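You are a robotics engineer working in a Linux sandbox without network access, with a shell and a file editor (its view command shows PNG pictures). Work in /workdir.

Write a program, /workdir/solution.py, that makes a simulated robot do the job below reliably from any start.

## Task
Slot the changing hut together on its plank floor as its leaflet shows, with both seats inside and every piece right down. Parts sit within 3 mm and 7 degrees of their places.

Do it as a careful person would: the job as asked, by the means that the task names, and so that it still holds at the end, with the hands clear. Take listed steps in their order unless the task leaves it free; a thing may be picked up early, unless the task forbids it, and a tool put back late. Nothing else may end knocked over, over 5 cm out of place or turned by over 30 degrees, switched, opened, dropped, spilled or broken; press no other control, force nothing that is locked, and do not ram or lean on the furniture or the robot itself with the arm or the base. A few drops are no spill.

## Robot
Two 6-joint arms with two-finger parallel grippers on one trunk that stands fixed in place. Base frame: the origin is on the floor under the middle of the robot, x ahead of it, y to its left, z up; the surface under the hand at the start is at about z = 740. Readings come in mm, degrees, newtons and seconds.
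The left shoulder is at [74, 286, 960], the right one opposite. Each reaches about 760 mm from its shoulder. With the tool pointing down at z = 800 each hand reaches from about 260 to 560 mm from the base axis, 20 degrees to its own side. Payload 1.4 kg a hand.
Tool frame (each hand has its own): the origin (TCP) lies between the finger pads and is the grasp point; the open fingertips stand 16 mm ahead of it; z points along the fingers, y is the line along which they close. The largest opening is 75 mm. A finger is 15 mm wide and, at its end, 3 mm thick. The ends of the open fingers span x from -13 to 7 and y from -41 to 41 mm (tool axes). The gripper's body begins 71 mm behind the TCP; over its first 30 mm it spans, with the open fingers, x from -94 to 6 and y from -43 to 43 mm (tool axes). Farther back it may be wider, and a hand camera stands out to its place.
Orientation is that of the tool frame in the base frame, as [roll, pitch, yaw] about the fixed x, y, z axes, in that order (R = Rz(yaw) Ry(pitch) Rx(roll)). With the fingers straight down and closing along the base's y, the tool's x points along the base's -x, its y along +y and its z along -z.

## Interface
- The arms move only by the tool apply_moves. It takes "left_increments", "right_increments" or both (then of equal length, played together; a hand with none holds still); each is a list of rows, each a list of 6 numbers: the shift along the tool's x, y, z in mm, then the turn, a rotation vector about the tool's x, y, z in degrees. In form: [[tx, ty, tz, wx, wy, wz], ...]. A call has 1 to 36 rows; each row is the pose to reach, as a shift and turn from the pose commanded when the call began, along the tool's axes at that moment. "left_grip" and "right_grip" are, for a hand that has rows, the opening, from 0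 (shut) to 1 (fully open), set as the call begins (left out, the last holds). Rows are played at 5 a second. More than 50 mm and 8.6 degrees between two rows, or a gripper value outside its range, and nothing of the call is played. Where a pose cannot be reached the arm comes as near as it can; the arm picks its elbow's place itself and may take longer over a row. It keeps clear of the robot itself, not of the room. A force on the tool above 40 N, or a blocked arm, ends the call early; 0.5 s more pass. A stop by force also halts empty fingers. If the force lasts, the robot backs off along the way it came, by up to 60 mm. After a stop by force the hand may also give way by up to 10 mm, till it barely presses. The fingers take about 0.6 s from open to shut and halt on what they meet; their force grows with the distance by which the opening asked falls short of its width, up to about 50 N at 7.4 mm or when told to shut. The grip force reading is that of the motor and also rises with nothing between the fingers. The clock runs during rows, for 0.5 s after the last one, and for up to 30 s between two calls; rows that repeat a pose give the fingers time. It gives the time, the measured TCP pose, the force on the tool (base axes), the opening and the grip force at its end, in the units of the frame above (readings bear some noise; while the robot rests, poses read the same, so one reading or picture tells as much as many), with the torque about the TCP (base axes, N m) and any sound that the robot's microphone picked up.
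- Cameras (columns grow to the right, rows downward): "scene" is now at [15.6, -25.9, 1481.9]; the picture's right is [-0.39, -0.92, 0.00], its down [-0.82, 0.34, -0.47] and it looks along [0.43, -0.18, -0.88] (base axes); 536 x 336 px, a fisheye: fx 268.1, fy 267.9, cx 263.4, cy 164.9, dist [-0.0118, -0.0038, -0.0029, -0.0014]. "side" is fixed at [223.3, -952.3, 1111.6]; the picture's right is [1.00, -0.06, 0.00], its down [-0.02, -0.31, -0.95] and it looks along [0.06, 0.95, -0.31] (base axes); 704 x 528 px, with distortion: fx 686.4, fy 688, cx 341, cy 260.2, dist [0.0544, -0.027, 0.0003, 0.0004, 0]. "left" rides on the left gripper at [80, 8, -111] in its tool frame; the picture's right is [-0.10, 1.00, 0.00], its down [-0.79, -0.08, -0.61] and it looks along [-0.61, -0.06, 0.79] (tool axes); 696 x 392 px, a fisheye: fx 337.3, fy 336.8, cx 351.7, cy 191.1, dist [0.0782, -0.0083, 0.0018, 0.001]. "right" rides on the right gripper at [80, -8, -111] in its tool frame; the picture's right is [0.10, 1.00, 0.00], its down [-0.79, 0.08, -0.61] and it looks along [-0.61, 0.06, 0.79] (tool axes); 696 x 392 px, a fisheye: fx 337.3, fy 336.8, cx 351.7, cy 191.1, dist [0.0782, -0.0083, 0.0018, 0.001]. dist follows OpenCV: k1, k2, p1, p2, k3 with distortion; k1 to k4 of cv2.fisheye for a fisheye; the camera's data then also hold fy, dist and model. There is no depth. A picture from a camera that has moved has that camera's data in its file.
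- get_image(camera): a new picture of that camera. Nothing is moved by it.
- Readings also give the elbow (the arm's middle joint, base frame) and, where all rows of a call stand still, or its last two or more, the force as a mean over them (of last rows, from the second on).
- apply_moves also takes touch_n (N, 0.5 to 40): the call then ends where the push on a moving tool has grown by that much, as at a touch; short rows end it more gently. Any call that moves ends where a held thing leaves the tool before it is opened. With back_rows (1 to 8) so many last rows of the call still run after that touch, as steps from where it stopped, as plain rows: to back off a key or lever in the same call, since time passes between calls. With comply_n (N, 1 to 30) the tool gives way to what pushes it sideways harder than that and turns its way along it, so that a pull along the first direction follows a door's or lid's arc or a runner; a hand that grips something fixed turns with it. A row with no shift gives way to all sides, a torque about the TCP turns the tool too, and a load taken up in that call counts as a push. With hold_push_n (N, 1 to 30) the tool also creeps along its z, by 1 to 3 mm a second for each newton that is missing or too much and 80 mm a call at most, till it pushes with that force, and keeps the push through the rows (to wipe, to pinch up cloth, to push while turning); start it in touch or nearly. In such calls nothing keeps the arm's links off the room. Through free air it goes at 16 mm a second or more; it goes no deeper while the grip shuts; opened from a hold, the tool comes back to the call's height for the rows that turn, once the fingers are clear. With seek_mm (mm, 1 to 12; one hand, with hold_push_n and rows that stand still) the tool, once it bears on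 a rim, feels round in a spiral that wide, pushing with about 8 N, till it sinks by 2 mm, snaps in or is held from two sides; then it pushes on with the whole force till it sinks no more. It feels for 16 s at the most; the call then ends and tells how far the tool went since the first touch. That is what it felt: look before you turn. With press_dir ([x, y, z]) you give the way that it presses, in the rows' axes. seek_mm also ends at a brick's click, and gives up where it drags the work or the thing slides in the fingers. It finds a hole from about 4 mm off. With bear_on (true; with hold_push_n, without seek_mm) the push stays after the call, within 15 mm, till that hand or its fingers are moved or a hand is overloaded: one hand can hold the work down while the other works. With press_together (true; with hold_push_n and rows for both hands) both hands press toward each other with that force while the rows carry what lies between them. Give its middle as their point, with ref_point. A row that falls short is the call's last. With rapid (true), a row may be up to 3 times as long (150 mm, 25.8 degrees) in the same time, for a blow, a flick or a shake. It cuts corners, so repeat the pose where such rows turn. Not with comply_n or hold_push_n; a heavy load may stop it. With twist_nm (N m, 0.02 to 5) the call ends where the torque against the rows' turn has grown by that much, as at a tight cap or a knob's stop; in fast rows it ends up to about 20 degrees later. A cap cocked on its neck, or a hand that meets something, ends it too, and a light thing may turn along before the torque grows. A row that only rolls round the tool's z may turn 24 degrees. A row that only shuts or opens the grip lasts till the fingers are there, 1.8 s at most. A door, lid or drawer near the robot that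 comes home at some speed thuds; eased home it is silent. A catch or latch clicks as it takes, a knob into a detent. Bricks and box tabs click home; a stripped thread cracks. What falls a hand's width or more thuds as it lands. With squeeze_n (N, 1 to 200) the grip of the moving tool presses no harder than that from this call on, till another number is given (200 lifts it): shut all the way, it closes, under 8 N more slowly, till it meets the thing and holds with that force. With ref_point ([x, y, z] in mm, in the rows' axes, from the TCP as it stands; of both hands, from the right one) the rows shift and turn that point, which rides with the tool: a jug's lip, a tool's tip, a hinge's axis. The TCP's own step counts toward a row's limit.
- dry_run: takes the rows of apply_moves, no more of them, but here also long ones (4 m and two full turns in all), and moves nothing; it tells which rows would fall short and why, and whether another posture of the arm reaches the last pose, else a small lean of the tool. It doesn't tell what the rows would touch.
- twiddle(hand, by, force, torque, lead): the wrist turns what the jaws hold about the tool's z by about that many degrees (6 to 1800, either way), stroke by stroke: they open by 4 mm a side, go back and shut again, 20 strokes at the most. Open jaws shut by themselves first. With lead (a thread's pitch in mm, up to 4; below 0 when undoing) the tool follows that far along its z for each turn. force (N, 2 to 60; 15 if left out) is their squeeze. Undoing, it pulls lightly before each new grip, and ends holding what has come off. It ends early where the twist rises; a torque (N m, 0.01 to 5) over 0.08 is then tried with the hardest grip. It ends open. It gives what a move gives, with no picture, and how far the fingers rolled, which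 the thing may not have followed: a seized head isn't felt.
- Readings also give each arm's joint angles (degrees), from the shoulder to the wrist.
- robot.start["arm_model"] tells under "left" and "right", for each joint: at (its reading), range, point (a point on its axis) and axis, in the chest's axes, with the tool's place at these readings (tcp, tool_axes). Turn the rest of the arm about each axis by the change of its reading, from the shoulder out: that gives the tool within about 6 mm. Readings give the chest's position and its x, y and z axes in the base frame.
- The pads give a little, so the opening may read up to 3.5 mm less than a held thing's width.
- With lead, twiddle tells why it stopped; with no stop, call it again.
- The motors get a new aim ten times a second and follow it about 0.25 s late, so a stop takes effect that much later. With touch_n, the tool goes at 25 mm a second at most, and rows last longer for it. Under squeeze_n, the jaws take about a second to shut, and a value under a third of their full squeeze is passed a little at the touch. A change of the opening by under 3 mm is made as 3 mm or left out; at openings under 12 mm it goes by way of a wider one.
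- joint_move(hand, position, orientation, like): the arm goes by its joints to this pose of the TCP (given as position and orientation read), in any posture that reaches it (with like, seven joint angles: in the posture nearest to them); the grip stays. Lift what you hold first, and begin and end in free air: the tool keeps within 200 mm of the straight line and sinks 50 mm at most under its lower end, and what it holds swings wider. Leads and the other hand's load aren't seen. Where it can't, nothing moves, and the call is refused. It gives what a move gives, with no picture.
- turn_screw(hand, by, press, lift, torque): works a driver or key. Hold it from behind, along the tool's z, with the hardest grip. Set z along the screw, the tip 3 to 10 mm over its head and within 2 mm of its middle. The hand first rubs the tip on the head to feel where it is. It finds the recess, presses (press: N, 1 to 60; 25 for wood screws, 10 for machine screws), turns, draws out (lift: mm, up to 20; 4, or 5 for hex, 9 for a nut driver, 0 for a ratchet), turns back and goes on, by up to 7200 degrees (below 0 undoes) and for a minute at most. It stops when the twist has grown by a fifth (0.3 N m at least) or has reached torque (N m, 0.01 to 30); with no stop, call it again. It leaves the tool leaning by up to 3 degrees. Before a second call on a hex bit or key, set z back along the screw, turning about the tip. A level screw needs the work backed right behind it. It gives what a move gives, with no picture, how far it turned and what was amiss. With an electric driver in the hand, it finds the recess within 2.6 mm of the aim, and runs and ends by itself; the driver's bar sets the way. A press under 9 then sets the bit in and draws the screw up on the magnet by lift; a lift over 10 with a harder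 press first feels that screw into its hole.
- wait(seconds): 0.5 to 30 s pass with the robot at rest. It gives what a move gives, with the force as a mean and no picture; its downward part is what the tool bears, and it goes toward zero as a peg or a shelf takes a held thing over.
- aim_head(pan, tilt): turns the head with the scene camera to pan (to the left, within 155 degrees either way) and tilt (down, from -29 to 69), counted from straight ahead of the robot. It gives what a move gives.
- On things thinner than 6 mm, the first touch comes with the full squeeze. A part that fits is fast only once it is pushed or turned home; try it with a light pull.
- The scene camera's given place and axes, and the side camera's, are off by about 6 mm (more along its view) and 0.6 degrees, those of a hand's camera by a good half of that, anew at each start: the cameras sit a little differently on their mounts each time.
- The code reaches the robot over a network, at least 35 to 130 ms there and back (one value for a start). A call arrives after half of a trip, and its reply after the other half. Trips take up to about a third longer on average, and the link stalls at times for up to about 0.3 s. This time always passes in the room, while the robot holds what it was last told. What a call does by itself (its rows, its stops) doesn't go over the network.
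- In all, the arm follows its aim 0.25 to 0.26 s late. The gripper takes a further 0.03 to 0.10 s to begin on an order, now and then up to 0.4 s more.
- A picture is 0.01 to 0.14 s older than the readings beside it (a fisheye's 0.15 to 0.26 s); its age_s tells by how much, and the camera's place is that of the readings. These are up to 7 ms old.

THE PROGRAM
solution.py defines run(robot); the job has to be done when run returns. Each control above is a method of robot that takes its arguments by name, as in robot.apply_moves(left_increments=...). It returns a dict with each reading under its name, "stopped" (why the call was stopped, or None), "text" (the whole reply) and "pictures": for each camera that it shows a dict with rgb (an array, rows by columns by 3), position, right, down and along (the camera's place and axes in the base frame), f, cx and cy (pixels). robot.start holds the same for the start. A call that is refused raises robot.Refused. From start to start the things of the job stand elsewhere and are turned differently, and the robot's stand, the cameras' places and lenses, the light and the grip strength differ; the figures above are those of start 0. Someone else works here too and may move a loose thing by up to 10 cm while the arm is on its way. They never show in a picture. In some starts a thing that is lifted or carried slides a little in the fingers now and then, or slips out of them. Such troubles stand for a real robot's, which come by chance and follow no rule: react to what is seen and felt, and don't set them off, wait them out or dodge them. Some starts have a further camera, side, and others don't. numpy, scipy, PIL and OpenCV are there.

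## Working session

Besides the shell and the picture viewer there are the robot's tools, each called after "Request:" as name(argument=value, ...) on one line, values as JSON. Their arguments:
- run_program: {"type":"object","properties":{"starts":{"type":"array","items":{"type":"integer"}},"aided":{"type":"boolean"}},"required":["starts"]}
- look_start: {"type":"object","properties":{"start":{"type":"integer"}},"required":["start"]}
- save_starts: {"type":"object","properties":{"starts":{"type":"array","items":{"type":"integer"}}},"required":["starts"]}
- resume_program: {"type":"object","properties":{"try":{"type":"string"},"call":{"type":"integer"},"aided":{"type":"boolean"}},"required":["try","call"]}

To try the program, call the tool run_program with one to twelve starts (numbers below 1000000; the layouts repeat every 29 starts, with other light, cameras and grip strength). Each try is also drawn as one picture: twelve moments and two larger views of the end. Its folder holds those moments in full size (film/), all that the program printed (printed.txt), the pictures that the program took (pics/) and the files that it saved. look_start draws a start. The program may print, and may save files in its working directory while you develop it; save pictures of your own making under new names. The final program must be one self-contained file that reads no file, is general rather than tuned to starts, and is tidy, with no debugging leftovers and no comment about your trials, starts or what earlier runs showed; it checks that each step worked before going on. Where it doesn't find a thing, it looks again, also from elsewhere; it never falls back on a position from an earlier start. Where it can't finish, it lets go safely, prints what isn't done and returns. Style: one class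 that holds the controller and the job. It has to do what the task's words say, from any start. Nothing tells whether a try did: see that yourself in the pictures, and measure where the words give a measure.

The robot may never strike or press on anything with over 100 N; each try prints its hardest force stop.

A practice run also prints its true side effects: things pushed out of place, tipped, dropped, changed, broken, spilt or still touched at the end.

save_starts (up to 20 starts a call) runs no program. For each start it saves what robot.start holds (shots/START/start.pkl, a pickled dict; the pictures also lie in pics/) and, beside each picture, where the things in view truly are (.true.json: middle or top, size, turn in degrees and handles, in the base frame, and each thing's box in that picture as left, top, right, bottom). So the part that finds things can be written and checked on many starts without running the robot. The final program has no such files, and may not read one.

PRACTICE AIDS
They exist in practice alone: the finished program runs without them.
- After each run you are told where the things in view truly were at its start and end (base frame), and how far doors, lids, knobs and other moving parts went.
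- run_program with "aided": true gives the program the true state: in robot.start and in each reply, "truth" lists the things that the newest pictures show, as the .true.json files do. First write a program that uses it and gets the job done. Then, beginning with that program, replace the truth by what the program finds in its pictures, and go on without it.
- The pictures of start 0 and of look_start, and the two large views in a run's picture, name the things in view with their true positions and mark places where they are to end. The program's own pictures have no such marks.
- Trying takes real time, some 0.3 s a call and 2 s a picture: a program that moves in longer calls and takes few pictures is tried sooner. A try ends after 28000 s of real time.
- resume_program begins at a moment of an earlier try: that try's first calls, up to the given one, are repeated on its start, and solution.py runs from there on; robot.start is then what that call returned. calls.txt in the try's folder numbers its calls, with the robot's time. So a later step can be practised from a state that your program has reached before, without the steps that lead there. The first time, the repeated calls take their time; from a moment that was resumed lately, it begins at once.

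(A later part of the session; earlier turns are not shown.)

```bash
cd /workdir; cat dev/src/15_arms.py dev/src/17_plan.py
```

```text
    # ---------------------------------------------------------------- arms

    def arm_of(self, name):
        """An arm's geometry, and what is known so far of how its true place differs from its readings."""
        start = self.robot.start
        model = start["arm_model"][name]
        chest, tool = frame(start["chest position"]), frame(model["tcp"])
        chest[:3, :3], tool[:3, :3] = (Rotation.from_matrix(np.transpose(axes)).as_matrix()
                                       for axes in (start["chest axes"], model["tool_axes"]))
        axes, limits = np.array(model["axis"])[JOINTS], np.array(model["range"])[JOINTS]
        doubts = [2] * 6 + [0, .3, .4, 1.5, 1.5, 0] + [.5] * 6 + [0] * 6 + [1.5] * 3 + [.4] * 3
        arm = Record(name=name, chest=chest, flange=tool, axes=axes / norm(axes, axis=1, keepdims=True),
                     points=np.array(model["point"])[JOINTS], rest=np.array(model["at"])[JOINTS],
                     low=limits[:, 0] + (3, 3, 25, 2, 3, 3), high=limits[:, 1] - (3, 3, 3, 2, 3, 3),
                     errors=np.zeros(len(doubts)), doubt=np.diag(np.square(doubts)), rest_error=np.zeros(6),
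                     seen=NEUTRAL, mounted=False, part=None, hold=None)
        self.read(arm, start)
        arm.aim = arm.angles
        arm.mount = inv(self.posture(arm, arm.angles).read) @ self.base @ self.view_of(name, start["pictures"][name]).reading
        return arm

    def posture(self, arm, angles):
        """Where the motors put the tool at these angles (read), and where it then truly is (tool)."""
        pose, axes, points = self.base @ arm.chest, np.empty((6, 3)), np.empty((6, 3))
        for i, turn in enumerate(angles - arm.rest):
            axes[i], points[i] = pose[:3, :3] @ arm.axes[i], apply(pose, arm.points[i])
            joint = frame(turn=arm.axes[i] * turn)
            joint[:3, 3] = arm.points[i] - joint[:3, :3] @ arm.points[i]
            pose = pose @ joint
        read = pose @ arm.flange
        rates = twists(axes, points, read[:3, 3])
        masses = np.array([points[2], points[3], apply(read, (-35, 0, -100))])
        levers = cross(axes[:, None], masses - points[:, None])[..., 2]
        loads = (levers * (np.arange(6)[:, None] < (2, 3, 6))).sum(1) / 100
        shifts, own = np.eye(6), np.zeros((6, 6))
        shifts[:, 3:] = twists(np.eye(3), 0, read[:3, 3])
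        own[:3, :3] = own[3:, 3:] = read[:3, :3]
        terms = np.hstack([rates, rates * loads, rates * (angles - NEUTRAL) / 100, shifts, own])
        nearness = np.exp(-((angles - arm.seen) ** 2).sum() / 40 ** 2)
        return Record(read=read, tool=displaced(read, terms @ arm.errors + nearness * arm.rest_error),
                      axes=axes, points=points, rates=rates, terms=terms, friction=FRICTION + DRAG * np.abs(loads))

    def spread(self, arm):
        """How far the tool may be from where it is thought to be, as a covariance."""
        terms = self.posture(arm, arm.angles).terms
        return terms @ arm.doubt @ terms.T + np.diag(np.square([.9] * 3 + [.3] * 3))

    def learn(self, arm, tool, improve):
        """Takes note of the tool's true pose; with improve, also of the joints' offsets and sag that it tells of."""
        posture = self.posture(arm, arm.angles)
        error = difference(posture.read, tool)
        if improve:
            gain = arm.doubt @ posture.terms.T @ inv(self.spread(arm))
            arm.errors = arm.errors + gain @ (error - posture.terms @ arm.errors)
            arm.doubt = arm.doubt - gain @ posture.terms @ arm.doubt
        arm.rest_error, arm.seen = error - posture.terms @ arm.errors, arm.angles
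        self.update(arm)

    def update(self, arm):
        arm.tool = self.posture(arm, arm.angles).tool
        if arm.part:
            arm.part.pose = arm.tool @ arm.hold

    def read(self, arm, reply):
        """Takes an arm's readings. The tool's pose is read more finely than the joints, so it refines them."""
        pose = frame(reply[arm.name + "_position"])
        pose[:3, :3] = Rotation.from_euler("xyz", reply[arm.name + "_orientation"], degrees=True).as_matrix()
        angles = np.array(reply[arm.name + "_joint angles"])[JOINTS]
        posture = self.posture(arm, angles)
        miss = posture.rates.T @ difference(posture.read, self.base @ pose)
        arm.angles = angles + np.linalg.solve(posture.rates.T @ posture.rates + np.eye(6), miss)
        arm.gap = reply[arm.name + "_finger_gap"]
        self.update(arm)

    def solve(self, arm, goal, angles=NEUTRAL, hold=SAME):
        """Joint angles that bring the tool, or what it holds, to the goal, and the miss. At a limit the turn gives way."""
        weights = np.array([1, 1, 1, .3, .3, .3])
        for turn in range(30):
            posture = self.posture(arm, angles)
            pose = posture.tool @ hold
            miss, rates = difference(pose, goal), twists(posture.axes, posture.points, pose[:3, 3]) * weights[:, None]
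            for _ in range(4):
                step = np.linalg.solve(rates.T @ rates + 1e-3 * np.eye(6), rates.T @ (miss * weights))
                blocked = (angles <= arm.low) & (step < 0) | (angles >= arm.high) & (step > 0)
                if not blocked.any():
                    break
                rates[:, blocked] = 0
            size = np.abs(step).max()
            angles = np.clip(angles + step * 20 / max(size, 20), arm.low, arm.high)
            if size < .02 or turn > 8 and size < .01 * norm(miss):
                break
        return angles, miss

    # -------------------------------------------------------------- moving

    def play(self, arm, path, **options):
        """Commands one set of joint angles after the other, with rows between them where a step is too long."""
        path = [arm.aim] + list(path)
        path = [angles for a, b, step in zip(path, path[1:], np.diff(self.lengths(arm, path)))
                for angles in np.linspace(a, b, int(step / 41) + 2)[1:]]
        for first in range(0, len(path), 36):
            command = inv(self.posture(arm, arm.aim).read)
            rows = [six(command @ self.posture(arm, angles).read).tolist() for angles in path[first:first + 36]]
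            try:
                reply = self.robot.apply_moves(**{arm.name + "_increments": rows}, **options)
            except self.robot.Refused as refusal:
                raise Trouble(f"the {arm.name} arm refused a move ({refusal})") from None
            arm.aim = path[first + len(rows) - 1]
            for each in self.arms:
                self.read(each, reply)
            if reply["stopped"] or "out of reach" in reply["text"]:
                short = norm(difference(self.posture(arm, arm.aim).tool, arm.tool)[:3])
                self.anchor(arm)
                if reply["stopped"] or short > 15:
                    raise Trouble(f"the {arm.name} arm stopped short ({reply['stopped'] or 'out of reach'})")

    def anchor(self, arm):
        """Sends an arm to where it has stopped, so that its command is known again."""
        arm.aim = arm.angles
        pose, like = inv(self.base) @ self.posture(arm, arm.aim).read, np.zeros(7)
        like[JOINTS] = arm.aim
        with suppress(self.robot.Refused):
            self.robot.joint_move(hand=arm.name, position=pose[:3, 3].tolist(), like=like.tolist(),
                                  orientation=Rotation.from_matrix(pose[:3, :3]).as_euler("xyz", degrees=True).tolist())

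    def relax(self, arm):
        """Commands an arm to where it is, so that it stops pressing."""
        self.play(arm, [arm.angles])

    def lengths(self, arm, path):
        """The way along a path, in mm, with a degree counted as 5 mm."""
        poses = [self.posture(arm, angles).read for angles in path]
        steps = np.array([difference(a, b) for a, b in zip(poses, poses[1:])]).reshape(-1, 2, 3)
        return np.r_[0, np.cumsum((norm(steps, axis=2) * (1, 5)).max(1) + 1e-6)]

    def follow(self, arm, path, pace):
        """Goes along a path by about pace mm a row, leading each joint by what its friction holds it back."""
        lengths = self.lengths(arm, path)
        if lengths[-1] < 1:
            return
        speeds = np.ones(int(lengths[-1] / pace) + 3)
        speeds[[0, -1]], speeds[[1, -2]] = .3, .7
        rows = between(path, lengths, np.r_[0, np.cumsum(speeds)] * lengths[-1] / speeds.sum())
        rows = [row + .9 * self.posture(arm, row).friction * np.clip(step / .03, -1, 1)
                for row, step in zip(rows[1:], np.diff(rows, axis=0))]
        self.play(arm, rows + [rows[-1], path[-1]])

    def shake(self, arm, path, swings):
        """Goes along a short path, swinging the joints to and fro so that friction does not hold them off it."""
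        posture, count = self.posture(arm, path[-1]), 4 * swings
        axes, ticks = posture.axes, np.arange(count + 8)
        signs = np.sign([1, 1, -axes[1] @ axes[2], -axes[1] @ axes[3], 1, -axes[0] @ axes[5] + 1e-9])
        sizes = np.interp(ticks, (0, count, count + 8), (1.4, 1.15, .7)) * np.resize([-1, -1, 1, 1], len(ticks))
        rows = between(path, np.linspace(0, count, len(path)), ticks) + sizes[:, None] * signs * posture.friction
        self.play(arm, list(rows) + [path[-1]])

    def line(self, arm, angles, goal, hold=SAME):
        """Joint angles along the straight line from a posture to a goal."""
        start = self.posture(arm, angles).tool @ hold
        step, path = difference(start, goal), [angles]
        for share in np.linspace(0, 1, int(norm(step[:3]) / 15) + 2)[1:]:
            path.append(self.solve(arm, displaced(start, share * step), path[-1], hold)[0])
        return path

    def glide(self, arm, goal, hold=SAME):
        """Brings the tool, or what it holds, straight and slowly to the goal."""
        self.follow(arm, self.line(arm, arm.aim, goal, hold), 8)

    def reach(self, arm, goal):
        """Glides the tool to the goal, and shakes it till it rests close to it."""
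        self.glide(arm, goal)
        angles = arm.aim
        for allowed in 1.5, 2, 2.5, 3, 3.5:
            miss = six(inv(self.posture(arm, angles).tool) @ arm.tool)[:3]
            if norm(miss) < allowed:
                break
            if miss[2] < -12:
                raise Trouble("something is in the fingers' way")
            self.shake(arm, [arm.aim, arm.aim + .3 * (angles - arm.angles) * (allowed > 1.5)], 2)

    def travel(self, arm, angles):
        """Takes an arm to a posture by a clear way, after the other arm has made room."""
        for mover, goal in [(self.other(arm), PARKED)] * (angles is not PARKED) + [(arm, angles)]:
            if np.abs(mover.aim - goal).max() > .5:
                path = self.route(mover, goal)
                if path is None:
                    raise Trouble(f"the {mover.name} arm has no clear way")
                self.follow(mover, path, 28)

    def fingers(self, arm, gap, **options):
        self.play(arm, [arm.aim] * 3, **{arm.name + "_grip": min(gap / 75, 1)}, **options)

    def other(self, arm):
        return self.arms[arm is self.arms[0]]

    # ------------------------------------------------------------ planning

    def hand(self, tool, gap):
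        """The bodies of a gripper."""
        fingers = [body(mesh, tool @ frame((0, side * gap / 2, 0)), masks=True) for side, mesh in self.finger.items()]
        return fingers + [body(mesh, tool, masks=True) for mesh in self.palm]

    def bulk(self, arm, angles, gap):
        """An arm as convex solids, with the room that the other arm has to leave it."""
        posture = self.posture(arm, angles)
        joints = np.vstack([posture.points[0] - (0, 0, 60), posture.points[1:5]])
        cube = np.array(list(product((-1, 1), repeat=3)))
        ball = np.vstack([cube / np.sqrt(3), np.eye(3), -np.eye(3)])
        return ([b.shape.planes @ inv(b.pose) - (0, 0, 0, 28) for b in self.hand(posture.tool, gap)]
                + [hull(joints[i:i + 2, None] + 75 * ball) for i in range(4)])

    def obstacles(self, without=None):
        """The table with all that stands on it, room for the leaflet and the other toys, and the robot's body.

        The table and the board are taken a little smaller, as the fingertips may brush them.
        """
        leaflet = hull([(x, y, z) for y in (-900, 900) for x, z in ((140, -22), (340, 245), (340, -22))])
        fixed = [block(*extent[:6]) + (0, 0, 0, 2) for extent in GROUND] + [leaflet, block(-400, 400, -900, -475, -22, 90)]
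        return (fixed + [block(*extent) @ inv(self.base) for extent in TRUNK]
                + [p.shape.planes @ inv(p.pose) for p in self.parts if p is not without and p.pose is not None])

    @staticmethod
    def distance(points, solids):
        """For each point, about how far it is from the nearest solid."""
        planes = np.vstack(solids).astype("f4")
        heights = planes[:, :3] @ points.T.astype("f4") + planes[:, 3:]
        ends = np.cumsum([len(s) for s in solids])
        return np.min([heights[end - len(s):end].max(0) for s, end in zip(solids, ends)], 0)

    def clearance(self, arm, angles, gap, solids, load=False):
        """The room around an arm, and with load around its piece. Wrist and camera are to keep more than the fingers."""
        posture = self.posture(arm, angles)
        hand = np.vstack([points + (0, side * gap / 2, 0) for side, points in self.finger_skin.items()] + [self.palm_skin])
        links = np.vstack([np.linspace(*posture.points[i:i + 2], 8) for i in (2, 3)])
        points = [apply(posture.tool, hand), links]
        margins = [np.clip(-hand[:, 2] / 15, 0, 8), np.full(len(links), 45)]
        if load and arm.part:
            points.append(apply(posture.tool @ arm.hold, arm.part.skin))
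            margins.append(np.zeros(len(points[-1])))
        room = (self.distance(np.vstack(points), solids) - np.concatenate(margins)).min()
        commanded = apply(posture.read, hand)
        upper_arm = np.vstack([posture.points[0], np.linspace(*posture.points[1:3], 14)])
        own = min(self.distance(apply(inv(self.base), commanded), [self.beam.shape.planes]).min() - 6,
                  cdist(commanded, upper_arm).min() - 52)
        return room if own > 0 else min(room, own)

    def route(self, arm, angles, others=()):
        """A low way up, across and down that keeps clear of everything and of these other solids, or None."""
        other = self.other(arm)
        solids = self.obstacles(arm.part) + self.bulk(other, other.angles, other.gap) + list(others)
        rooms = [self.clearance(arm, end, arm.gap, solids, True) for end in (arm.aim, angles)]
        front = apply(self.base, (BEAM[1], 0, 0))[0]
        best, least = None, -12
        for height in 85, 110, 140, 170, 200, 240, 280, 50, -50:
            legs = []
            for end in arm.aim, angles:
                pose = self.posture(arm, end).tool
                rise = max(height - pose[2, 3], 0)
                forward = np.clip(front + 130 - pose[0, 3], 0, max(rise - 20, 0))
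                legs.append(self.line(arm, end, frame((forward, 0, rise)) @ pose) if rise else [end])
            count = int(np.abs(legs[0][-1] - legs[1][-1]).max() / 2.5) + 2
            path = legs[0][:-1] + list(np.linspace(legs[0][-1], legs[1][-1], count)) + legs[1][-2::-1]
            ways = self.lengths(arm, path)
            needs = np.minimum(np.minimum(rooms[0] + .2 * ways, rooms[1] + .2 * (ways[-1] - ways)) - 2, 20)
            spare = 0
            for i in np.random.default_rng(0).permutation(len(path)):
                room = self.clearance(arm, path[i], arm.gap, solids, True)
                spare = min(spare, room - needs[i] if room >= min(needs[i], 4) else -np.inf)
                if spare <= least:
                    break
            if spare > least:
                best, least = path, spare
            if least > -1:
                break
        return best

    def opening(self, arm, part, grip, angles):
        """How far to open the fingers round a piece: half way to where they would touch something else."""
        solids = self.obstacles(part)
        touch = next((spare for spare in range(24, 72, 4) if self.clearance(arm, angles, grip.width + spare, solids) < 0), 72)
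        return grip.width + touch / 2

    @staticmethod
    def hover(part, goal):
        """Where a piece is held, clear of everything, to be looked at before it is put down."""
        return frame((-part.away, 0, part.guides[0][0] + 17)) @ goal

    @staticmethod
    def lifted(part, tool):
        """The tool after a piece is lifted: a loose one along the fingers, any other straight out of its slot."""
        return tool @ frame((0, 0, -LIFT)) if part.loose else raised(tool, LIFT)

    def stations(self, arm, tool, above):
        """Gives the joint angles and the miss for the tool at a grip, above it, and drawn back from it."""
        angles = NEUTRAL
        for pose in tool, above, withdrawn(tool):
            angles, miss = self.solve(arm, pose, angles)
            yield angles, miss

    def rate(self, arm, part, tool, above, width, give, care, solids):
        """The cost of the postures at one end of a move: how tilted and stretched they are, and how tight the room."""
        cost, postures = 0, []
        for (angles, miss), tilt, weight in zip(self.stations(arm, tool, above), (give, give + 5, 20), (1, .3, 0)):
            reached = norm(miss[:3]) < 1 and norm(miss[3:]) < tilt + part.leeway
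            room = self.clearance(arm, angles, width + 12, solids) + part.leeway if reached else 0
            if room < .5:
                return np.inf, None
            cost += 8 * norm(miss[3:]) / tilt + weight * (care * (max(75 - angles[2], 0) / 18) ** 2 + 8 / (room + 1))
            postures.append(angles)
        return cost, postures

    def taking(self, arm, part, source, grip, solids):
        """The move's first half. Close to the beam the hand may lean away from it; a loose piece follows the pads."""
        cramped = part.loose and (inv(self.base) @ source)[0, 3] < BEAM[1] + 90
        for lean in (0, 10, 20)[:3 if cramped else 1]:
            approach = grip.pose @ frame(turn=(np.copysign(lean, (source @ grip.pose)[0, 1]), 0, 0))
            tool = source @ approach
            cost, postures = self.rate(arm, part, tool, self.lifted(part, tool), grip.width, 16 - lean / 2, .4, solids)
            if postures:
                return Record(arm=arm, part=part, grip=grip, source=source, approach=approach, postures=postures,
                              cost=grip.cost + cost + lean / 3)
        return None

    def best_move(self, part, source, goals, enough):
        """The best hand and grip to take a piece to one of these goals, or one whose cost is low enough; else None."""
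        solids = self.obstacles(part)
        best, least = None, np.inf
        for grip, arm in product(sorted(part.grips, key=lambda grip: grip.cost), self.arms):
            if least < max(enough, grip.cost + 1):
                break
            downward = [goal for goal in goals if max((source @ grip.pose)[2, 2], (goal @ grip.pose)[2, 2]) < -.3]
            move = downward and self.taking(arm, part, source, grip, solids)
            for goal in downward:
                if move and least > max(enough, move.cost + 1):
                    tool, above = goal @ grip.pose, self.hover(part, goal) @ grip.pose
                    cost = move.cost + self.rate(arm, part, tool, above, grip.width, part.give, 1, solids)[0]
                    if cost < least:
                        best, least, move.goal = move, cost, goal
        return best

    def plan(self, part):
        """A piece's next move, with as little leeway as will do."""
        for part.leeway in 0, 1.5, 3, 5:
            move = self.next_move(part)
            if move:
                return move
        raise Trouble("no hand can take it to its place")

    def next_move(self, part):
        """A move to the piece's place in the hut or, failing that, to a free stop from which it can go on; else None."""
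        move = self.best_move(part, part.pose, part.goals, 0)
        if move:
            return move
        solids, onward = self.obstacles(part), part.goals
        for kind in part.stops:
            free = [stop for stop in kind if norm(difference(part.pose, stop)) > 15
                    and self.distance(apply(raised(stop, 22), part.skin), solids).min() > 3]
            untried = free
            while move := self.best_move(part, part.pose, untried, 12):
                if self.best_move(part, move.goal, onward, 99):
                    return move
                untried = [stop for stop in untried if stop is not move.goal]
            onward = onward + free
        return None

    def viewpoints(self, arm, point, solids, yaws, pitches, distances, sides=(0,)):
        """Clear postures in which a hand's camera sees the point just below the open fingers, or to a side of them."""
        for yaw, pitch, side in product(yaws, pitches, sides):
            turn = hand_pose((0, 0, 0), yaw, pitch)
            for distance in distances:
                sight = arm.mount[:3, 3] + distance * np.array([-.41, side, .91]) / np.hypot(1, side)
                angles, miss = self.solve(arm, frame(point - apply(turn, sight)) @ turn)
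                if norm(miss) < 5 and self.clearance(arm, angles, 75, solids) > 25:
                    yield angles
                    break

    def lookouts(self, arm, point, yaws, pitches):
        """Viewpoints that keep the hand above anything that may lie on the table unseen."""
        solids = self.obstacles() + [block(-300, 200, -500, 500, -20, 60)]
        return self.viewpoints(arm, point, solids, yaws, pitches, (290, 340, 400))

    def way_to_watch(self, move):
        """The free hand's way to where its camera best sees what the working hand's own camera can't, or None."""
        arm, watcher, part, grip = move.arm, self.other(move.arm), move.part, inv(move.arm.hold)
        busy = [solid for angles, _ in self.stations(arm, move.goal @ grip, self.hover(part, move.goal) @ grip)
                for solid in self.bulk(arm, angles, 45)]
        busy += [part.shape.planes @ inv(pose) for pose in (move.goal, self.hover(part, move.goal))]
        pose = raised(move.goal, part.guides[-1][0] + 10)
        tool = pose @ grip
        things = [(part.shape, pose)] + [(b.shape, b.pose) for b in self.hand(tool, move.grip.width) + [self.beam] + [
            p for p in self.parts if p is not part and p.pose is not None and norm(p.pose[:2, 3]) < 150]]
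        point = apply(pose, (0, 0, part.skin[:, 2].mean() / 2))

        def worth(angles):
            seat = self.posture(watcher, angles).tool
            camera = seat @ watcher.mount
            own = [(b.shape, b.pose) for b in self.hand(seat, 75)]
            seen = (self.render(self.lenses[watcher.name], camera, things + own)[2] == 0).sum()
            sight = (point - camera[:3, 3]) / norm(point - camera[:3, 3])
            return np.sqrt(seen) * (.3 + abs(sight @ tool[:3, 1]))

        inward = -np.sign(self.posture(watcher, NEUTRAL).points[0, 1] - self.base[1, 3])
        postures = self.viewpoints(watcher, point, self.obstacles(part) + busy, inward * np.arange(-20, 131, 25),
                                   (10, 25, 40), (210, 260, 320, 380), (-.45, 0, .45))
        postures = sorted(postures, key=worth, reverse=True)[2 * len(part.troubles):]
        paths = (self.route(watcher, angles, busy) for angles in postures[:12])
        return next((path for path in paths if path), None)
```

```bash
cd /workdir; cat dev/src/20_vision.py
```

```text
    # ------------------------------------------------------------ pictures

    def lens_of(self, camera, picture):
        """A camera's optics, with four rays for each pixel."""
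        if camera not in self.lenses:
            height, width = picture["rgb"].shape[:2]
            lens = Record(poly=np.r_[np.asarray(picture["dist"])[3::-1], 1], size=(width, height),
                          focal=np.array([picture["f"], picture["fy"]]), centre=np.array([picture["cx"], picture["cy"]]))
            row, column = np.mgrid[:2 * height, :2 * width]
            pixels = np.stack([column / 2 - .25 + (row % 2 - .5) / 4, row / 2 - .25 - (column % 2 - .5) / 4], -1)
            rays = unproject(lens, pixels).astype("f4")
            lens.ray_x, lens.ray_y = rays[..., 0].copy(), rays[..., 1].copy()
            self.lenses[camera] = lens
        return self.lenses[camera]

    @staticmethod
    def tones(rgb, blur):
        """Brightness and two colour contrasts on a log scale, which light and shade shift but don't stretch."""
        logs = np.log(cv2.GaussianBlur(rgb.astype("f4"), (0, 0), blur) + 25)
        return logs @ np.array([[.33, 1, .5], [.33, -1, .5], [.33, 0, -1]], "f4")

    @staticmethod
    def slopes(tones):
        return np.stack([cv2.Sobel(tones, -1, 1, 0) / 8, cv2.Sobel(tones, -1, 0, 1) / 8], -1)

    def view_of(self, camera, picture):
        reading = np.eye(4)
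        axes = np.array([picture["right"], picture["down"], picture["along"]]).T
        reading[:3, :3], reading[:3, 3] = Rotation.from_matrix(axes).as_matrix(), picture["position"]
        return Record(camera=camera, lens=self.lens_of(camera, picture), rgb=picture["rgb"], reading=reading,
                      tones=self.tones(picture["rgb"], .6), pose=None)

    @staticmethod
    def render(lens, camera_pose, things):
        """Draws (shape, pose) pairs. Gives the picture and, for each ray, 1 / depth and the thing it meets."""
        nearness = np.zeros(lens.ray_x.shape, "f4")
        label = np.zeros(lens.ray_x.shape, "i2")
        colours, owners = [TABLE], [-1]
        to_camera = inv(camera_pose)
        for index, (mesh, pose) in enumerate(things):
            seen = to_camera @ pose
            rims, normals = apply(seen, mesh.rims), mesh.normals @ seen[:3, :3].T
            offsets = (normals * rims[mesh.starts[:-1]]).sum(1)
            pixels = 2 * project(lens, rims)
            low, high = (f.reduceat(pixels, mesh.starts[:-1]) for f in (np.minimum, np.maximum))
            margin = 3 + (high - low).max(1, keepdims=True) ** 2 / 8000
            low, high = (np.clip(v, 0, 2 * np.array(lens.size)).astype(int) for v in (low - margin, high + margin))
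            ahead = np.maximum.reduceat(rims[:, 2], mesh.starts[:-1]) > 5
            upness = mesh.normals @ pose[2, :3]
            shaded = mesh.colours * np.interp(upness, (-1, 0, 1), (.4, .55, 1))[:, None]
            for i in np.flatnonzero((offsets < -1e-3) & ahead & (high > low).all(1)):
                window = np.s_[low[i, 1]:high[i, 1], low[i, 0]:high[i, 0]]
                x, y = lens.ray_x[window], lens.ray_y[window]
                corners = rims[mesh.starts[i]:mesh.starts[i + 1]:4].tolist()
                a, b, c = (normals[i] / offsets[i]).tolist()
                near = a * x + b * y + c
                hit = near > (0 if mesh.opening[i] else nearness[window])
                for (px, py, pz), (qx, qy, qz) in zip(corners, corners[1:] + corners[:1]):
                    hit &= (py * qz - pz * qy) * x + (pz * qx - px * qz) * y <= py * qx - px * qy
                np.copyto(nearness[window], 0 if mesh.opening[i] else near, where=hit)
                np.copyto(label[window], len(colours), where=hit)
                colours.append(shaded[i])
                owners.append(index)
        image = cv2.resize(np.array(colours).astype("u1")[label], lens.size, interpolation=cv2.INTER_AREA)
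        return image, nearness, np.array(owners, "i1")[label]

    @staticmethod
    def profiles(tones, pixels, normals, reach):
        """The change of the tones across edges, from -reach to reach pixels."""
        steps = np.arange(-reach - .5, reach + 1)[None, :, None] * normals[:, None] + pixels[:, None]
        along = normals[:, None, ::-1] * (1, -1)
        lines = sum(cv2.remap(tones, (steps + shift * along).astype("f4"), None, cv2.INTER_LINEAR,
                              borderMode=cv2.BORDER_REPLICATE) for shift in (-1, 0, 1))
        return np.diff(lines, axis=1) / 3

    def edges(self, view, bodies):
        """Points on the drawn edges of the bodies that have a weight, each with the profile it should show."""
        image, nearness, owner = self.render(view.lens, view.pose, [(b.shape, b.pose) for b in bodies])
        tones = self.tones(image, 1.0)
        slopes = self.slopes(tones)
        xx, xy, yy = (cv2.GaussianBlur((slopes[..., i] * slopes[..., j]).sum(2), (0, 0), 1.0)
                      for i, j in ((0, 0), (0, 1), (1, 1)))
        strength = np.sqrt((slopes ** 2).sum((2, 3)))
        straight = np.hypot(xx - yy, 2 * xy) > .6 * (xx + yy)
        height, width = strength.shape
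        cells = (strength * straight)[:height // 4 * 4, :width // 4 * 4].reshape(height // 4, 4, -1, 4)
        cells = cells.swapaxes(1, 2).reshape(height // 4, -1, 16)
        row, column = np.nonzero(cells.max(2) > .02)
        best = cells[row, column].argmax(1)
        row, column = 4 * row + best // 4, 4 * column + best % 4
        keep = (row > 4) & (row < height - 5) & (column > 4) & (column < width - 5)
        row, column = row[keep], column[keep]
        angle = np.arctan2(2 * xy[row, column], (xx - yy)[row, column]) / 2
        normals = np.stack([np.cos(angle), np.sin(angle)], 1)
        dx, dy = np.rint(normals).astype(int).T
        keep = strength[row, column] >= np.maximum(strength[row + dy, column + dx], strength[row - dy, column - dx])
        rows, columns = (np.stack([2 * v[:, None] + offset.ravel() for v, offset in
                                   zip((row, column), np.mgrid[-2:4, -2:4])]))
        near, owners = nearness[rows, columns], owner[rows, columns]
        body = owners[np.arange(len(row)), near.argmax(1)]
        weights = np.array([b.weight for b in bodies] + [0])
        masks = np.array([b.masks for b in bodies] + [False])
        masked = cv2.dilate(masks[owner[::2, ::2]].astype("u1"), np.ones((11, 11)))[row, column]
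        keep &= (weights[body] > 0) & ((masked == 0) | masks[body])
        own = (owners == body[:, None]) & (near > .97 * near.max(1, keepdims=True))
        depth = own.sum(1) / ((near * own).sum(1) + 1e-9)
        pixels, normals, body = np.stack([column, row], 1)[keep].astype(float), normals[keep], body[keep]
        found = Record(body=body, pixels=pixels, normals=normals, weight=weights[body], image=image,
                       points=apply(view.pose, unproject(view.lens, pixels) * depth[keep, None]), expected=None)
        if len(body):
            found.expected = self.profiles(tones, pixels, normals, 3)
            found.slope = np.einsum("nij,nj->ni", slopes[row, column][keep], normals)
        return found

    def matches(self, view, pixels, normals, expected, reach):
        """For each edge and each shift across it: how well its profile fits there, and the exact shift."""
        windows = np.lib.stride_tricks.sliding_window_view(self.profiles(view.tones, pixels, normals, reach + 4), 7, 1)
        expected = expected * np.hanning(11)[2:-2, None]
        size = norm(expected, axis=(1, 2))[:, None] + 1e-9
        overlap = np.einsum("nsck,nkc->ns", windows, expected) / size
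        likeness = overlap / np.sqrt(np.einsum("nsck,nsck->ns", windows, windows) + (.35 * size) ** 2 + .02 ** 2)
        before, peak, after = overlap[:, :-2], overlap[:, 1:-1], overlap[:, 2:]
        quality = np.where((peak >= before) & (peak > after), np.clip(likeness[:, 1:-1], 0, 1) ** 3, 0)
        fraction = np.clip((after - before) / (2 * np.maximum(2 * peak - before - after, 1e-6)), -.5, .5)
        return quality, np.arange(-reach, reach + 1) + fraction

    @staticmethod
    def align(quality, places, rates, weight, state):
        """The change of the unknowns that lays the edges on their matches, heeding ever nearer matches only."""
        change = np.zeros(len(state))
        for width in np.geomspace(.35 * quality.shape[1], .8, 10):
            belief = quality * np.exp(-.5 * ((places - (rates @ change)[:, None]) / width) ** 2)
            total = belief.sum(1)
            trust = weight * total / (total + .08) * belief.max(1) ** .3 / max(width, 1) ** 2
            information = rates.T @ (rates * trust[:, None]) + np.eye(len(state))
            change = np.linalg.solve(information, rates.T @ (trust * (belief * places).sum(1) / (total + 1e-9)) - state)
        misses = places - (rates @ change)[:, None]
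        return change, information, (quality * np.exp(-.5 * (misses / 1.2) ** 2)).max(1)

    @staticmethod
    def motion(view, found, bodies, unknowns):
        """How the edge points move in the picture with each unknown, in pixels for each of its sigmas."""
        to_camera = inv(view.pose)
        seen = apply(to_camera, found.points)
        flow = np.stack([project(view.lens, seen + step) - project(view.lens, seen - step)
                         for step in np.eye(3) / 2], -1) @ to_camera[:3, :3]
        columns = []
        for unknown in unknowns:
            moves = [any(b is m for m in unknown.moves) for b in bodies]
            sign = np.array(moves, float)[found.body] - any(view is m for m in unknown.moves)
            arm = found.points - unknown.pose[:3, 3]
            axes = unknown.pose[:3, :3].T
            shifts = np.concatenate([np.tile(axes, (len(arm), 1, 1)), np.radians(np.cross(axes, arm[:, None]))], 1)
            columns.append(sign[:, None, None] * (flow @ shifts.swapaxes(1, 2)) @ unknown.spread)
        return np.concatenate(columns, 2)

    def search(self, view, found, motion, state):
        """Tries a grid of larger steps along the least certain directions, refines the best ones, and picks one."""
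        odds = found.weight * np.minimum(norm(found.slope, axis=1), .1) ** 2
        chosen = np.random.default_rng(0).choice(len(odds), min(len(odds), 400), False, odds / odds.sum())
        motion, pixels, normals = motion[chosen], found.pixels[chosen], found.normals[chosen]
        _, gains, directions = np.linalg.svd(motion.reshape(-1, motion.shape[2]) / np.sqrt(len(motion)), False)
        gains, directions = gains[:4], directions[:4]
        cell = 2.
        while np.prod(2 * np.floor(3 * gains / cell) + 1) > 9000:
            cell *= 1.1
        counts = np.floor(3 * gains / cell).astype(int)
        grid = np.stack(np.meshgrid(*[np.arange(-n, n + 1) * cell / (g + 1e-9) for n, g in zip(counts, gains)],
                                    indexing="ij"), -1).reshape(-1, len(gains))
        grid = grid[norm(grid, axis=1) <= 3.3]
        steps = grid @ directions
        slopes = self.slopes(self.tones(view.rgb, .9))
        slopes /= np.sqrt((slopes ** 2).sum((2, 3), keepdims=True) + .03 ** 2)
        field = cv2.GaussianBlur(slopes.reshape(*slopes.shape[:2], 6), (0, 0), cell / 3)
        wanted = (found.slope[chosen, :, None] * normals[:, None]).reshape(-1, 6).astype("f4")
        wanted /= np.sqrt((wanted ** 2).sum(1, keepdims=True) + .03 ** 2)
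        spots = np.rint(pixels + np.einsum("nij,hj->hni", motion, steps, optimize=True)).astype(int)
        spots = np.clip(spots, 0, np.array(view.lens.size) - 1)
        scores = np.einsum("hnc,nc->h", field[spots[..., 1], spots[..., 0]], wanted)
        scores *= 1 - .02 * ((steps + state) ** 2).sum(1)
        rates, weight = np.einsum("ni,nij->nj", normals, motion), found.weight[chosen]
        results = []
        while len(results) < 14 and scores.max() > -np.inf:
            best = scores.argmax()
            scores[norm((grid - grid[best]) * gains, axis=1) < 1.5 * cell] = -np.inf
            step = steps[best]
            for reach in (int(cell) + 3, 3):
                matched = self.matches(view, pixels + motion @ step, normals, found.expected[chosen], reach)
                change, _, support = self.align(*matched, rates, weight, state + step)
                step = step + change
            results.append((support.mean() * (1 - .01 * ((step + state) ** 2).sum()), step))
        return max(results, key=lambda result: result[0])[1]

    def fit(self, views, unknowns, wide=False, passes=(6, 3)):
        """Moves cameras and bodies, within the unknowns' spreads, till the drawing lies on the pictures.

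        views are (view, bodies) pairs. Each body is left with the share of its edges that were found (score),
        each unknown with what it has moved (step) and the spread that remains (left).
        """
        ends = np.cumsum([u.spread.shape[1] for u in unknowns])
        state = np.zeros(ends[-1])
        information = np.eye(len(state))

        def advance(change):
            state[:] += change
            for unknown, part in zip(unknowns, np.split(change, ends[:-1])):
                shift = nudged(unknown.pose, unknown.spread @ part) @ inv(unknown.pose)
                for thing in [unknown] + unknown.moves:
                    thing.pose = shift @ thing.pose

        for view, bodies in views[:wide]:
            found = self.edges(view, bodies)
            if len(found.body) > 5:
                advance(self.search(view, found, self.motion(view, found, bodies, unknowns), state))
        for reach in passes:
            sets = [(view, bodies, self.edges(view, bodies)) for view, bodies in views]
            for view, bodies, found in sets:
                view.drawing = found.image
                for body in bodies:
                    body.score, body.count = 0, 0
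            sets = [s for s in sets if len(s[2].body)]
            if not sets:
                break
            rates = np.vstack([np.einsum("ni,nij->nj", f.normals, self.motion(v, f, b, unknowns)) for v, b, f in sets])
            matched = [self.matches(v, f.pixels, f.normals, f.expected, reach) for v, _, f in sets]
            weight = np.concatenate([f.weight for _, _, f in sets])
            change, information, support = self.align(*map(np.vstack, zip(*matched)), rates, weight, state)
            advance(change)
            good = support > .08
            names = np.concatenate([np.array([id(b) for b in bodies])[f.body] for _, bodies, f in sets])
            for body in (b for _, bodies, _ in sets for b in bodies):
                body.count = int((names == id(body)).sum())
                body.score = good[names == id(body)].sum() / max(body.count, 1)
        covariance = inv(information)
        for unknown, part in zip(unknowns, np.split(np.arange(len(state)), ends[:-1])):
            unknown.step = unknown.spread @ state[part]
            unknown.left = unknown.spread @ np.linalg.cholesky(covariance[np.ix_(part, part)])

    @staticmethod
    def unknown(pose, spread, *moves):
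        """A shift and turn along the axes of pose, of these cameras and bodies, with its sigmas."""
        spread = np.asarray(spread, float)
        return Record(pose=pose, spread=np.diag(spread) if spread.ndim == 1 else spread, moves=list(moves))
```

```bash
cd /workdir; cat dev/src/25_seeing.py dev/src/90_run.py; cat dev/build.sh; cat dev/trace.py
```

```text
    # -------------------------------------------------------------- seeing

    def picture(self, camera):
        return self.view_of(camera, self.robot.get_image(camera=camera)["pictures"][camera])

    def find_board(self):
        """Finds the work board in the head's picture. The robot's own beam shows how the camera truly sits."""
        for pan, tilt, turn in (0, 69, 6), (-15, 62, 12), (15, 62, 18):
            self.robot.aim_head(pan=pan, tilt=tilt)
            view = self.picture("scene")
            results = []
            for yaw, x, y in product((0, -turn, turn), (360, 440, 520), (-120, -30, 60)):
                view.pose = view.reading
                board, floor = (body(thing.shape, flat(x, y, 762, yaw), 1) for thing in (self.board, self.floor))
                beam = body(self.beam.shape, SAME, 0, True)
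                scene = [(view, [board, floor, beam])]
                self.fit(scene, [self.unknown(board.pose, (20, 20, 2, .2, .2, 1.5), board, floor)], True, (5, 3))
                beam.weight = .5
                self.fit(scene, [self.unknown(board.pose, (15, 15, 1, .1, .1, 1), board, floor),
                                 self.unknown(view.pose, (5, 5, 7, .5, .5, .5), view)], False, (8, 4, 3))
                results.append((self.share([board, floor]), board.pose))
            score, pose = max(results, key=lambda result: result[0])
            if score > .45:
                self.base = self.beam.pose = inv(pose)
                for arm in self.arms:
                    arm.doubt = arm.doubt + np.diag(np.square([0] * 18 + [7] * 3 + [.5] * 3 + [0] * 6))
                    self.update(arm)
                return
        raise Trouble("the work board is not to be seen")

    @staticmethod
    def share(bodies):
        """The share of these bodies' edges that the last fit has found."""
        return sum(b.score * b.count for b in bodies) / max(sum(b.count for b in bodies), 1)

    def find_camera(self, arm):
        """Finds how a hand's camera sits, from the open fingers in its picture."""
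        view = self.picture(arm.name)
        view.pose = arm.mount
        hand = self.hand(SAME, arm.gap)
        for finger in hand[:2]:
            finger.weight = 1
        self.fit([(view, hand)], [self.unknown(SAME, (3, 3, 3, .05, .05, .05), view)], True, (6, 3))
        if min(finger.score for finger in hand[:2]) > .55:
            arm.mount, arm.mounted = view.pose, True

    def look(self, arms, part=None, spread=None, improve=True):
        """Takes a picture with each of these hands, and finds where the hands and, within spread, the piece truly are.

        Gives the views. A piece that is not recognised keeps its pose and no longer counts as seen.
        """
        views = [self.picture(arm.name) for arm in arms]
        hands = {arm.name: self.hand(arm.tool, arm.gap) for arm in self.arms}
        parts = [p for p in self.parts if p.pose is not None]
        bodies = [self.board, self.beam] + parts + [b for hand in hands.values() for b in hand]
        floor = self.floor.pose

        def weigh(scenery, chosen):
            self.board.weight = scenery
            for p in parts:
                p.masks = p is part or not p.seen or self.holder(p) is not None
                p.weight = chosen * (p is part) if p.masks else scenery * (.01 if p.loose else p.trust)

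        places = []
        for arm, view in zip(arms, views):
            weigh(1, 0)
            places.append(self.find_hand(arm, view, bodies, hands[arm.name]))
            for p in parts:
                if places[-1].found and (p.loose or p is self.floor) and p.count > 50 and p.score < .3:
                    p.seen = False
        if part:
            self.find_piece(part, spread, [(view, bodies) for view in views], dict(zip((a.name for a in arms), places)), weigh)
        for arm, view, place in zip(arms, views, places):
            view.found = place.found
            if part and part.seen and arm.part is part:
                arm.hold = inv(place.pose) @ part.pose
            if place.found or part and part.seen:
                self.learn(arm, place.pose, improve and place.found)
            self.update(arm)
        self.carry_along(floor, part)
        self.lost = any(place.lost for place in places)
        return views

    def find_hand(self, arm, view, bodies, hand):
        """Moves a hand, with its camera and its piece, till the scene lies on its picture. The floor may have slid."""
        view.pose = arm.tool @ arm.mount
        moves = [view] + hand + [arm.part] * bool(arm.part)
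        things, firm = moves + [self.floor], [b for b in bodies if b.weight >= 1]
        before = [thing.pose for thing in things]
        own = np.kron(np.eye(2), arm.tool[:3, :3])
        spread = np.linalg.cholesky(own.T @ self.spread(arm) @ own)
        best = Record(pose=arm.tool, left=spread, moves=moves, found=False, worth=.55, poses=before)
        for scale, slide in (1, .3), (2.5, .3), (1.5, 4):
            place = self.unknown(arm.tool, scale * spread, *moves)
            floor = self.unknown(self.floor.pose, (slide, slide, 0, 0, 0, slide / 4), self.floor)
            self.fit([(view, bodies)], [place, floor], True, (6, 3) if norm(spread[:3]) < 5 else (8, 4, 3))
            vars(place).update(found=True, worth=self.share(firm) - .02 * (scale + slide - 1.3),
                               poses=[thing.pose for thing in things])
            if place.worth > best.worth and sum(b.count for b in firm) > 60:
                best = place
            for thing, pose in zip(things, before):
                thing.pose = pose
            if best is place and all(b.score > .6 for b in firm if b.count > 40):
                break
        for thing, pose in zip(things, best.poses):
            thing.pose = pose
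        best.lost = not best.found and sum(b.count for b in firm) > 120
        return best

    def find_piece(self, part, spread, scenes, places, weigh):
        """Moves a piece till it lies on the pictures: at first alone, then together with the hands."""
        before, holder = part.pose, self.holder(part)
        for scenery in 0, 1:
            weigh(scenery, 1)
            shift = self.unknown(places[holder.name].pose if holder else part.pose, spread, part)
            hands = [self.unknown(p.pose, p.left * (1 + 3 * scenery * p.found), *p.moves) for p in places.values()]
            self.fit(scenes, [shift] + hands, not scenery, (4, 3) if scenery else (7,))
            for place, moved in zip(places.values(), hands):
                place.pose = moved.pose
        part.seen = bool(part.score > .5 and part.count > 12)
        if not part.seen:
            part.pose = before

    def on_floor(self, pose):
        return (np.abs(inv(self.floor.pose) @ pose)[:2, 3] < (95, 110)).all()

    def carry_along(self, before, fitted):
        """Moves what is on the plank floor as the floor has moved, and the places on a piece as that piece has."""
        after, self.floor.pose = self.floor.pose, before
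        shift = after @ inv(before)
        for part in self.steps:
            if part is not fitted and not part.loose and not self.holder(part) and self.on_floor(part.pose):
                part.pose = shift @ part.pose
            for place in filter(self.on_floor, part.goals + sum(part.stops, [])):
                place[:] = shift @ place
                if part.host and not part.host.loose:
                    place[:3, 3] = apply(part.host.pose, (0, 0, 48.5))
        self.floor.pose = after

    def patches(self, view, colour):
        """The pixels whose hue is nearer to this colour than to any other of the scene."""
        palette = np.array([colour] + [c for c in PALETTE if c != colour], float)
        shades = self.tones((palette[:, None, None] * np.array([1, .7, .45])[:, None, None]).reshape(-1, 1, 3), .01)
        grey = np.abs(view.drawing - np.array(GREY)).max(2) < 3
        cast = np.median(view.tones[grey], 0) - self.tones(np.array([[GREY]]), 1)[0, 0] if grey.sum() > 500 else 0
        hues = (view.tones - cast)[..., 1:]
        nearest = np.argmin([((hues - shade) ** 2).sum(2) for shade in shades[:, 0, 1:]], 0)
        return cv2.morphologyEx((nearest < 3).astype("u1"), cv2.MORPH_OPEN, np.ones((2, 2)))

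    def ground(self, x, y):
        tops = [top for x0, x1, y0, y1, _, top, _ in GROUND if x0 < x < x1 and y0 < y < y1]
        return 0 if self.on_floor(flat(x, y, 0)) else max(tops)

    def spot(self, part, arm, view):
        """Looks for a loose piece among the patches of its colour, trying each way that it may lie."""
        mask = self.patches(view, part.colour)
        others = [self.board, self.beam] + [p for p in self.parts if p.seen]
        others = [body(b.shape, b.pose) for b in others] + self.hand(arm.tool, arm.gap)
        twins = [(p.shape, p.pose) for p in self.parts if p.colour == part.colour and p.seen]
        known = cv2.dilate((self.render(view.lens, view.pose, twins)[2][::2, ::2] >= 0).astype("u1"), np.ones((15, 15)))
        count, labels, stats, _ = cv2.connectedComponentsWithStats(cv2.dilate(mask * (1 - known), np.ones((7, 7))))
        painted_on = part.shape.rims[np.repeat((part.shape.colours == part.colour).all(1), np.diff(part.shape.starts))]
        best, most = None, .3
        for label in 1 + np.argsort(-stats[1:, cv2.CC_STAT_AREA])[:8]:
            patch = (labels == label) & (mask > 0)
            if patch.sum() < 60:
                continue
            rays = unproject(view.lens, np.argwhere(patch)[:, ::-1]) @ view.pose[:3, :3].T
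            for lie in part.lies:
                level = apply(lie, painted_on).mean(0)
                points = view.pose[:3, 3] + rays * (level[2] - 18 - view.pose[2, 3]) / rays[:, 2:]
                x, y, _ = points.mean(0)
                if not (-300 < x < 200 and -480 < y < 480):
                    continue
                long = np.linalg.eigh(np.cov(points[:, :2].T))[1][:, 1]
                pose = flat(x, y, self.ground(x, y), np.degrees(np.arctan2(long[1], long[0]))) @ frame(-level * (1, 1, 0))
                guess = body(part.shape, pose @ lie, 1)
                size = np.ptp(part.skin[:, 0])
                for spread in (size / 7, size / 7, 2, .1, .1, 6), (2, 2, 2, .5, .5, 2):
                    self.fit([(view, others + [guess])], [self.unknown(guess.pose @ inv(lie), spread, guess)], True, (5, 3))
                drawn = self.patches(Record(tones=self.tones(view.drawing, .6), drawing=view.drawing), part.colour)
                drawn = (drawn > known) & (cv2.dilate(patch.astype("u1"), np.ones((41, 41))) > 0)
                worth = guess.score * (guess.count > 20) * (drawn & patch).sum() / (drawn | patch).sum()
                if worth > most:
                    best, most = guess.pose, worth
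        if best is not None:
            part.pose, part.seen, part.loose = best, True, True

    def survey(self):
        """Finds each piece whose place is not known."""
        for part in self.parts:
            if not part.seen and not self.holder(part):
                self.find(part)

    def find(self, part):
        """Looks for a piece where it was last, then from one lookout after the other, and notes what else turns up."""
        left, right = self.arms
        spots = [(right, -110, -200), (right, -150, -360), (right, -140, -60), (right, -20, -330), (left, -120, 120),
                 (right, 40, -120), (left, 0, 260), (right, -170, -250), (right, -100, -420)]
        spots = [(arm, np.array([x, y, -16])) for arm, x, y in spots] * bool(part.lies)
        if part.pose is not None:
            middle = apply(part.pose, part.skin.mean(0))
            spots = [(arm, middle) for arm in (self.arms if middle[1] > 0 else (right, left))] + spots
        spread = (30, 30, .1, .1, .1, 6) if part is self.floor else (3, 3, 2, 2, 2, 3)
        for yaws, (arm, point) in product(([0, 30, -30], [70, -70, 50, -50]), spots):
            angles = None if arm.part else next(self.lookouts(arm, point, yaws, (-10, 5, 20, 35)), None)
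            if angles is None:
                continue
            self.fingers(arm, 75)
            self.travel(arm, angles)
            view, = self.look([arm], None if part.pose is None else part, spread)
            for missing in self.steps:
                if view.found and missing.lies and not missing.seen and not self.holder(missing):
                    self.spot(missing, arm, view)
            if part.seen:
                return
        raise Trouble(f"the {part.name} is not to be seen")

def run(robot):
    HutBuilder(robot).build()
#!/bin/sh
# build.sh [dev]: concatenates the sources
cd /workdir
cat dev/src/*.py > dev/final.py
if [ "$1" = dev ]; then cat dev/final.py dev/trace.py $2 > solution.py; elif [ "$1" = final ]; then cp dev/final.py solution.py; fi

# ---- development tracing
import time as _time, pickle as _pickle, copy as _copy, traceback as _tb
np.set_printoptions(precision=1, suppress=True, linewidth=200, floatmode="fixed")
_T = Record(f=None, log=[], t=0, t0=_time.time(), truth=None, pics=[], depth=0)
def _say(*a):
    print(f"[{_T.t:5.0f}|{_time.time()-_T.t0:4.0f}]", *a, file=_T.f, flush=True)
class _Robot:
    def __init__(s, r): s.r = r; s.start = r.start; s.Refused = r.Refused; s.n = 0
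    def __getattr__(s, name):
        def call(**k):
            r = getattr(s.r, name)(**k); s.n += 1
            _T.t = r.get("time", _T.t)
            if r.get("truth"): _T.truth = r["truth"]
            if name == "get_image":
                p = r["pictures"][k["camera"]]
                _T.pics.append(({a: b for a, b in p.items() if a != "rgb"}, cv2.imencode(".png", p["rgb"])[1] if not hasattr(s.r, "mock") else cv2.imencode(".jpg", p["rgb"])[1]))
            else:
                _T.last = r
                _T.log.append(dict(kind="call", n=s.n, name=name, args=k, r={a: b for a, b in r.items() if a not in ("pictures", "truth", "text")}))
                if r.get("stopped") or "out of reach" in r["text"] or "sound" in r["text"]:
                    _say("  !!", s.n, r.get("stopped"), [x for x in r["text"].split("\n") if "reach" in x or "sound" in x])
            return r
        return call
_AK = ("angles", "aim", "gap", "errors", "doubt", "rest_error", "seen", "mount", "hold", "tool")
def _state(b):
    return dict(base=b.base, parts=[(p.pose, p.loose, p.seen, [g.copy() for g in p.goals]) for p in b.parts],
                arms=[dict({k: getattr(a, k) for k in _AK}, part=[i for i, p in enumerate(b.parts) if p is a.part]) for a in b.arms])
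def _wrap(name, after=None, before=None):
    f = getattr(HutBuilder, name)
    def g(self, *a, **k):
        x = before(self, *a, **k) if before else None
        r = f(self, *a, **k)
        if after: after(self, r, x, *a, **k)
        return r
    setattr(HutBuilder, name, g)
def _ang(T):
    yaw, p, r = Rotation.from_matrix(T[:3, :3] @ np.diag([-1, 1, -1])).as_euler("ZYX", degrees=True)
    return f"{T[:3,3]} y{yaw:.0f} p{-p:.0f} r{r:.0f}"
def _b_look(b, arms, part=None, spread=None, improve=True):
    _T.log.append(dict(kind="look", n=b.robot.n, pic=len(_T.pics), state=_state(b), arms=[a.name for a in arms], spread=spread, improve=improve,
                       part=[i for i, p in enumerate(b.parts) if p is part]))
    _T.scores = []
    return [a.tool for a in arms], part and part.pose, [a.hold for a in arms], len(_T.log) - 1
def _a_look(b, views, x, arms, part=None, spread=None, improve=True):
    s = f"  look#{x[3]} c{b.robot.n} " + " ".join(f"{a.name[0]}{'' if v.found else '?'} {sc} {six(inv(t) @ a.tool)}" for a, v, t, sc in zip(arms, views, x[0], _T.scores))
    if part:
        s += f" | {part.score:.2f}/{part.count}"
        held = [(a, h) for a, h in zip(arms, x[2]) if a.part is part]
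        s += f" inhand {six(held[0][0].hold @ inv(held[0][1]))}" if held else f" moved {six(inv(x[1]) @ part.pose)}"
        if getattr(_T, "move", None): s += f" togoal {six(inv(_T.move.goal) @ part.pose)}"
    _say(s)
_wrap("look", _a_look, _b_look)
_wrap("find_hand", lambda b, r, x, *a: _T.scores.append(f"{b.board.score:.2f}/{b.board.count},{b.floor.score:.2f}/{b.floor.count}" + (f",R{b.parts[-2].score:.2f}/{b.parts[-2].count}" if b.parts[-2].weight >= 1 else "")))
def _a_plan(b, m, x, part):
    _T.move = m
    _say(f"PLAN c{b.robot.n} {part.name} {m.arm.name} final={any(m.goal is g for g in part.goals)} cost {m.grip.cost:.1f} w{m.grip.width} from {_ang(part.pose @ m.grip.pose)} to {_ang(m.goal @ m.grip.pose)} ({_time.time()-x:.1f}s)")
_wrap("plan", _a_plan, lambda *a: _time.time())
_wrap("way_to_watch", lambda b, r, x, m: _say("  vantage", r and _ang(b.posture(b.other(m.arm), r[-1]).tool), f"({_time.time()-x:.1f}s)"), lambda *a: _time.time())
_wrap("route", lambda b, r, x, arm, q, *o: o or _say(f"  route {arm.name} ->", _ang(b.posture(arm, q).tool), r and f"top {max(b.posture(arm, a).tool[2,3] for a in r):.0f}", f"({_time.time()-x:.1f}s)"), lambda *a: _time.time())
def _a_move(tag):
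    def f(b, r, x, arm, *a):
        s = f"    {tag} c{b.robot.n} e{arm.angles[2]:.0f} off {difference(b.posture(arm, arm.aim).tool, arm.tool)[:3]} F {np.array(_T.last[arm.name + '_wrist_force'])}"
        if arm.part: s += f" togoal {six(inv(_T.move.goal) @ arm.part.pose)}"
        _say(s)
    return f
_wrap("shake", _a_move("shake"))
_wrap("glide", _a_move("glide"))
_wrap("fingers", lambda b, r, x, arm, gap, **k: gap == 0 and _say(f"  shut c{b.robot.n} gap {arm.gap}"))
_wrap("find_board", lambda b, r, x: _say("floor", six(inv(b.base))))
_wrap("find_camera", lambda b, r, x, arm: _say("mount", arm.name, arm.mounted, arm.mount[:3, 3]))
_wrap("spot", lambda b, r, x, part, arm, view: _say("  spot", part.name, part.seen and six(part.pose)))
_wrap("put", None, lambda b, m: setattr(_T, "move", m))
_wrap("find", None, lambda b, part: _say("FIND", part.name))
_wrap("opening", lambda b, r, x, *a: _say("    opening", r))
def _dev_build(b):
    install = b.install
    def go(part):
        t = _T.t
        if b.sits(part) or hasattr(part, 'hopeless'): return
        try: install(part); _say("DONE", part.name, round(_T.t - t), "floor", six(b.floor.pose))
        except Trouble as e:
            _say("FAILED", part.name); print("FAILED", part.name)
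            part.hopeless = True
            if any(a.part for a in b.arms): raise
    b.install = go
    b.build()
_print, _last = print, [None]
def print(*a, **k):
    if k or str(a) != _last[0]: _print(*a, **k)
    if not k and str(a[0]).startswith("The ") and ": " in a[0]: _say("TROUBLE", a[0])
    if not k: _last[0] = str(a)
def run(robot):
    _T.f = open("trace.txt", "w")
    b = HutBuilder(_Robot(robot))
    try:
        (globals().get("dev_run") or _dev_build)(b)
    finally:
        import resource; _say("END rss", resource.getrusage(resource.RUSAGE_SELF).ru_maxrss // 1024)
        _pickle.dump(dict(log=_T.log, pics=_T.pics, start={k: v for k, v in robot.start.items()}, end=_state(b)), open("log.pkl", "wb"))
_wrap("grasp", None, lambda b, m: (setattr(_T, "move", m), hasattr(m, "goal") or (setattr(m, "goal", m.source), _say("PULL", _ang(m.source @ m.grip.pose)))))
_wrap("get_bearings", None, lambda b: _say("BEARINGS"))
_wrap("centre", None, lambda b, *a: _say("  centre"))
```

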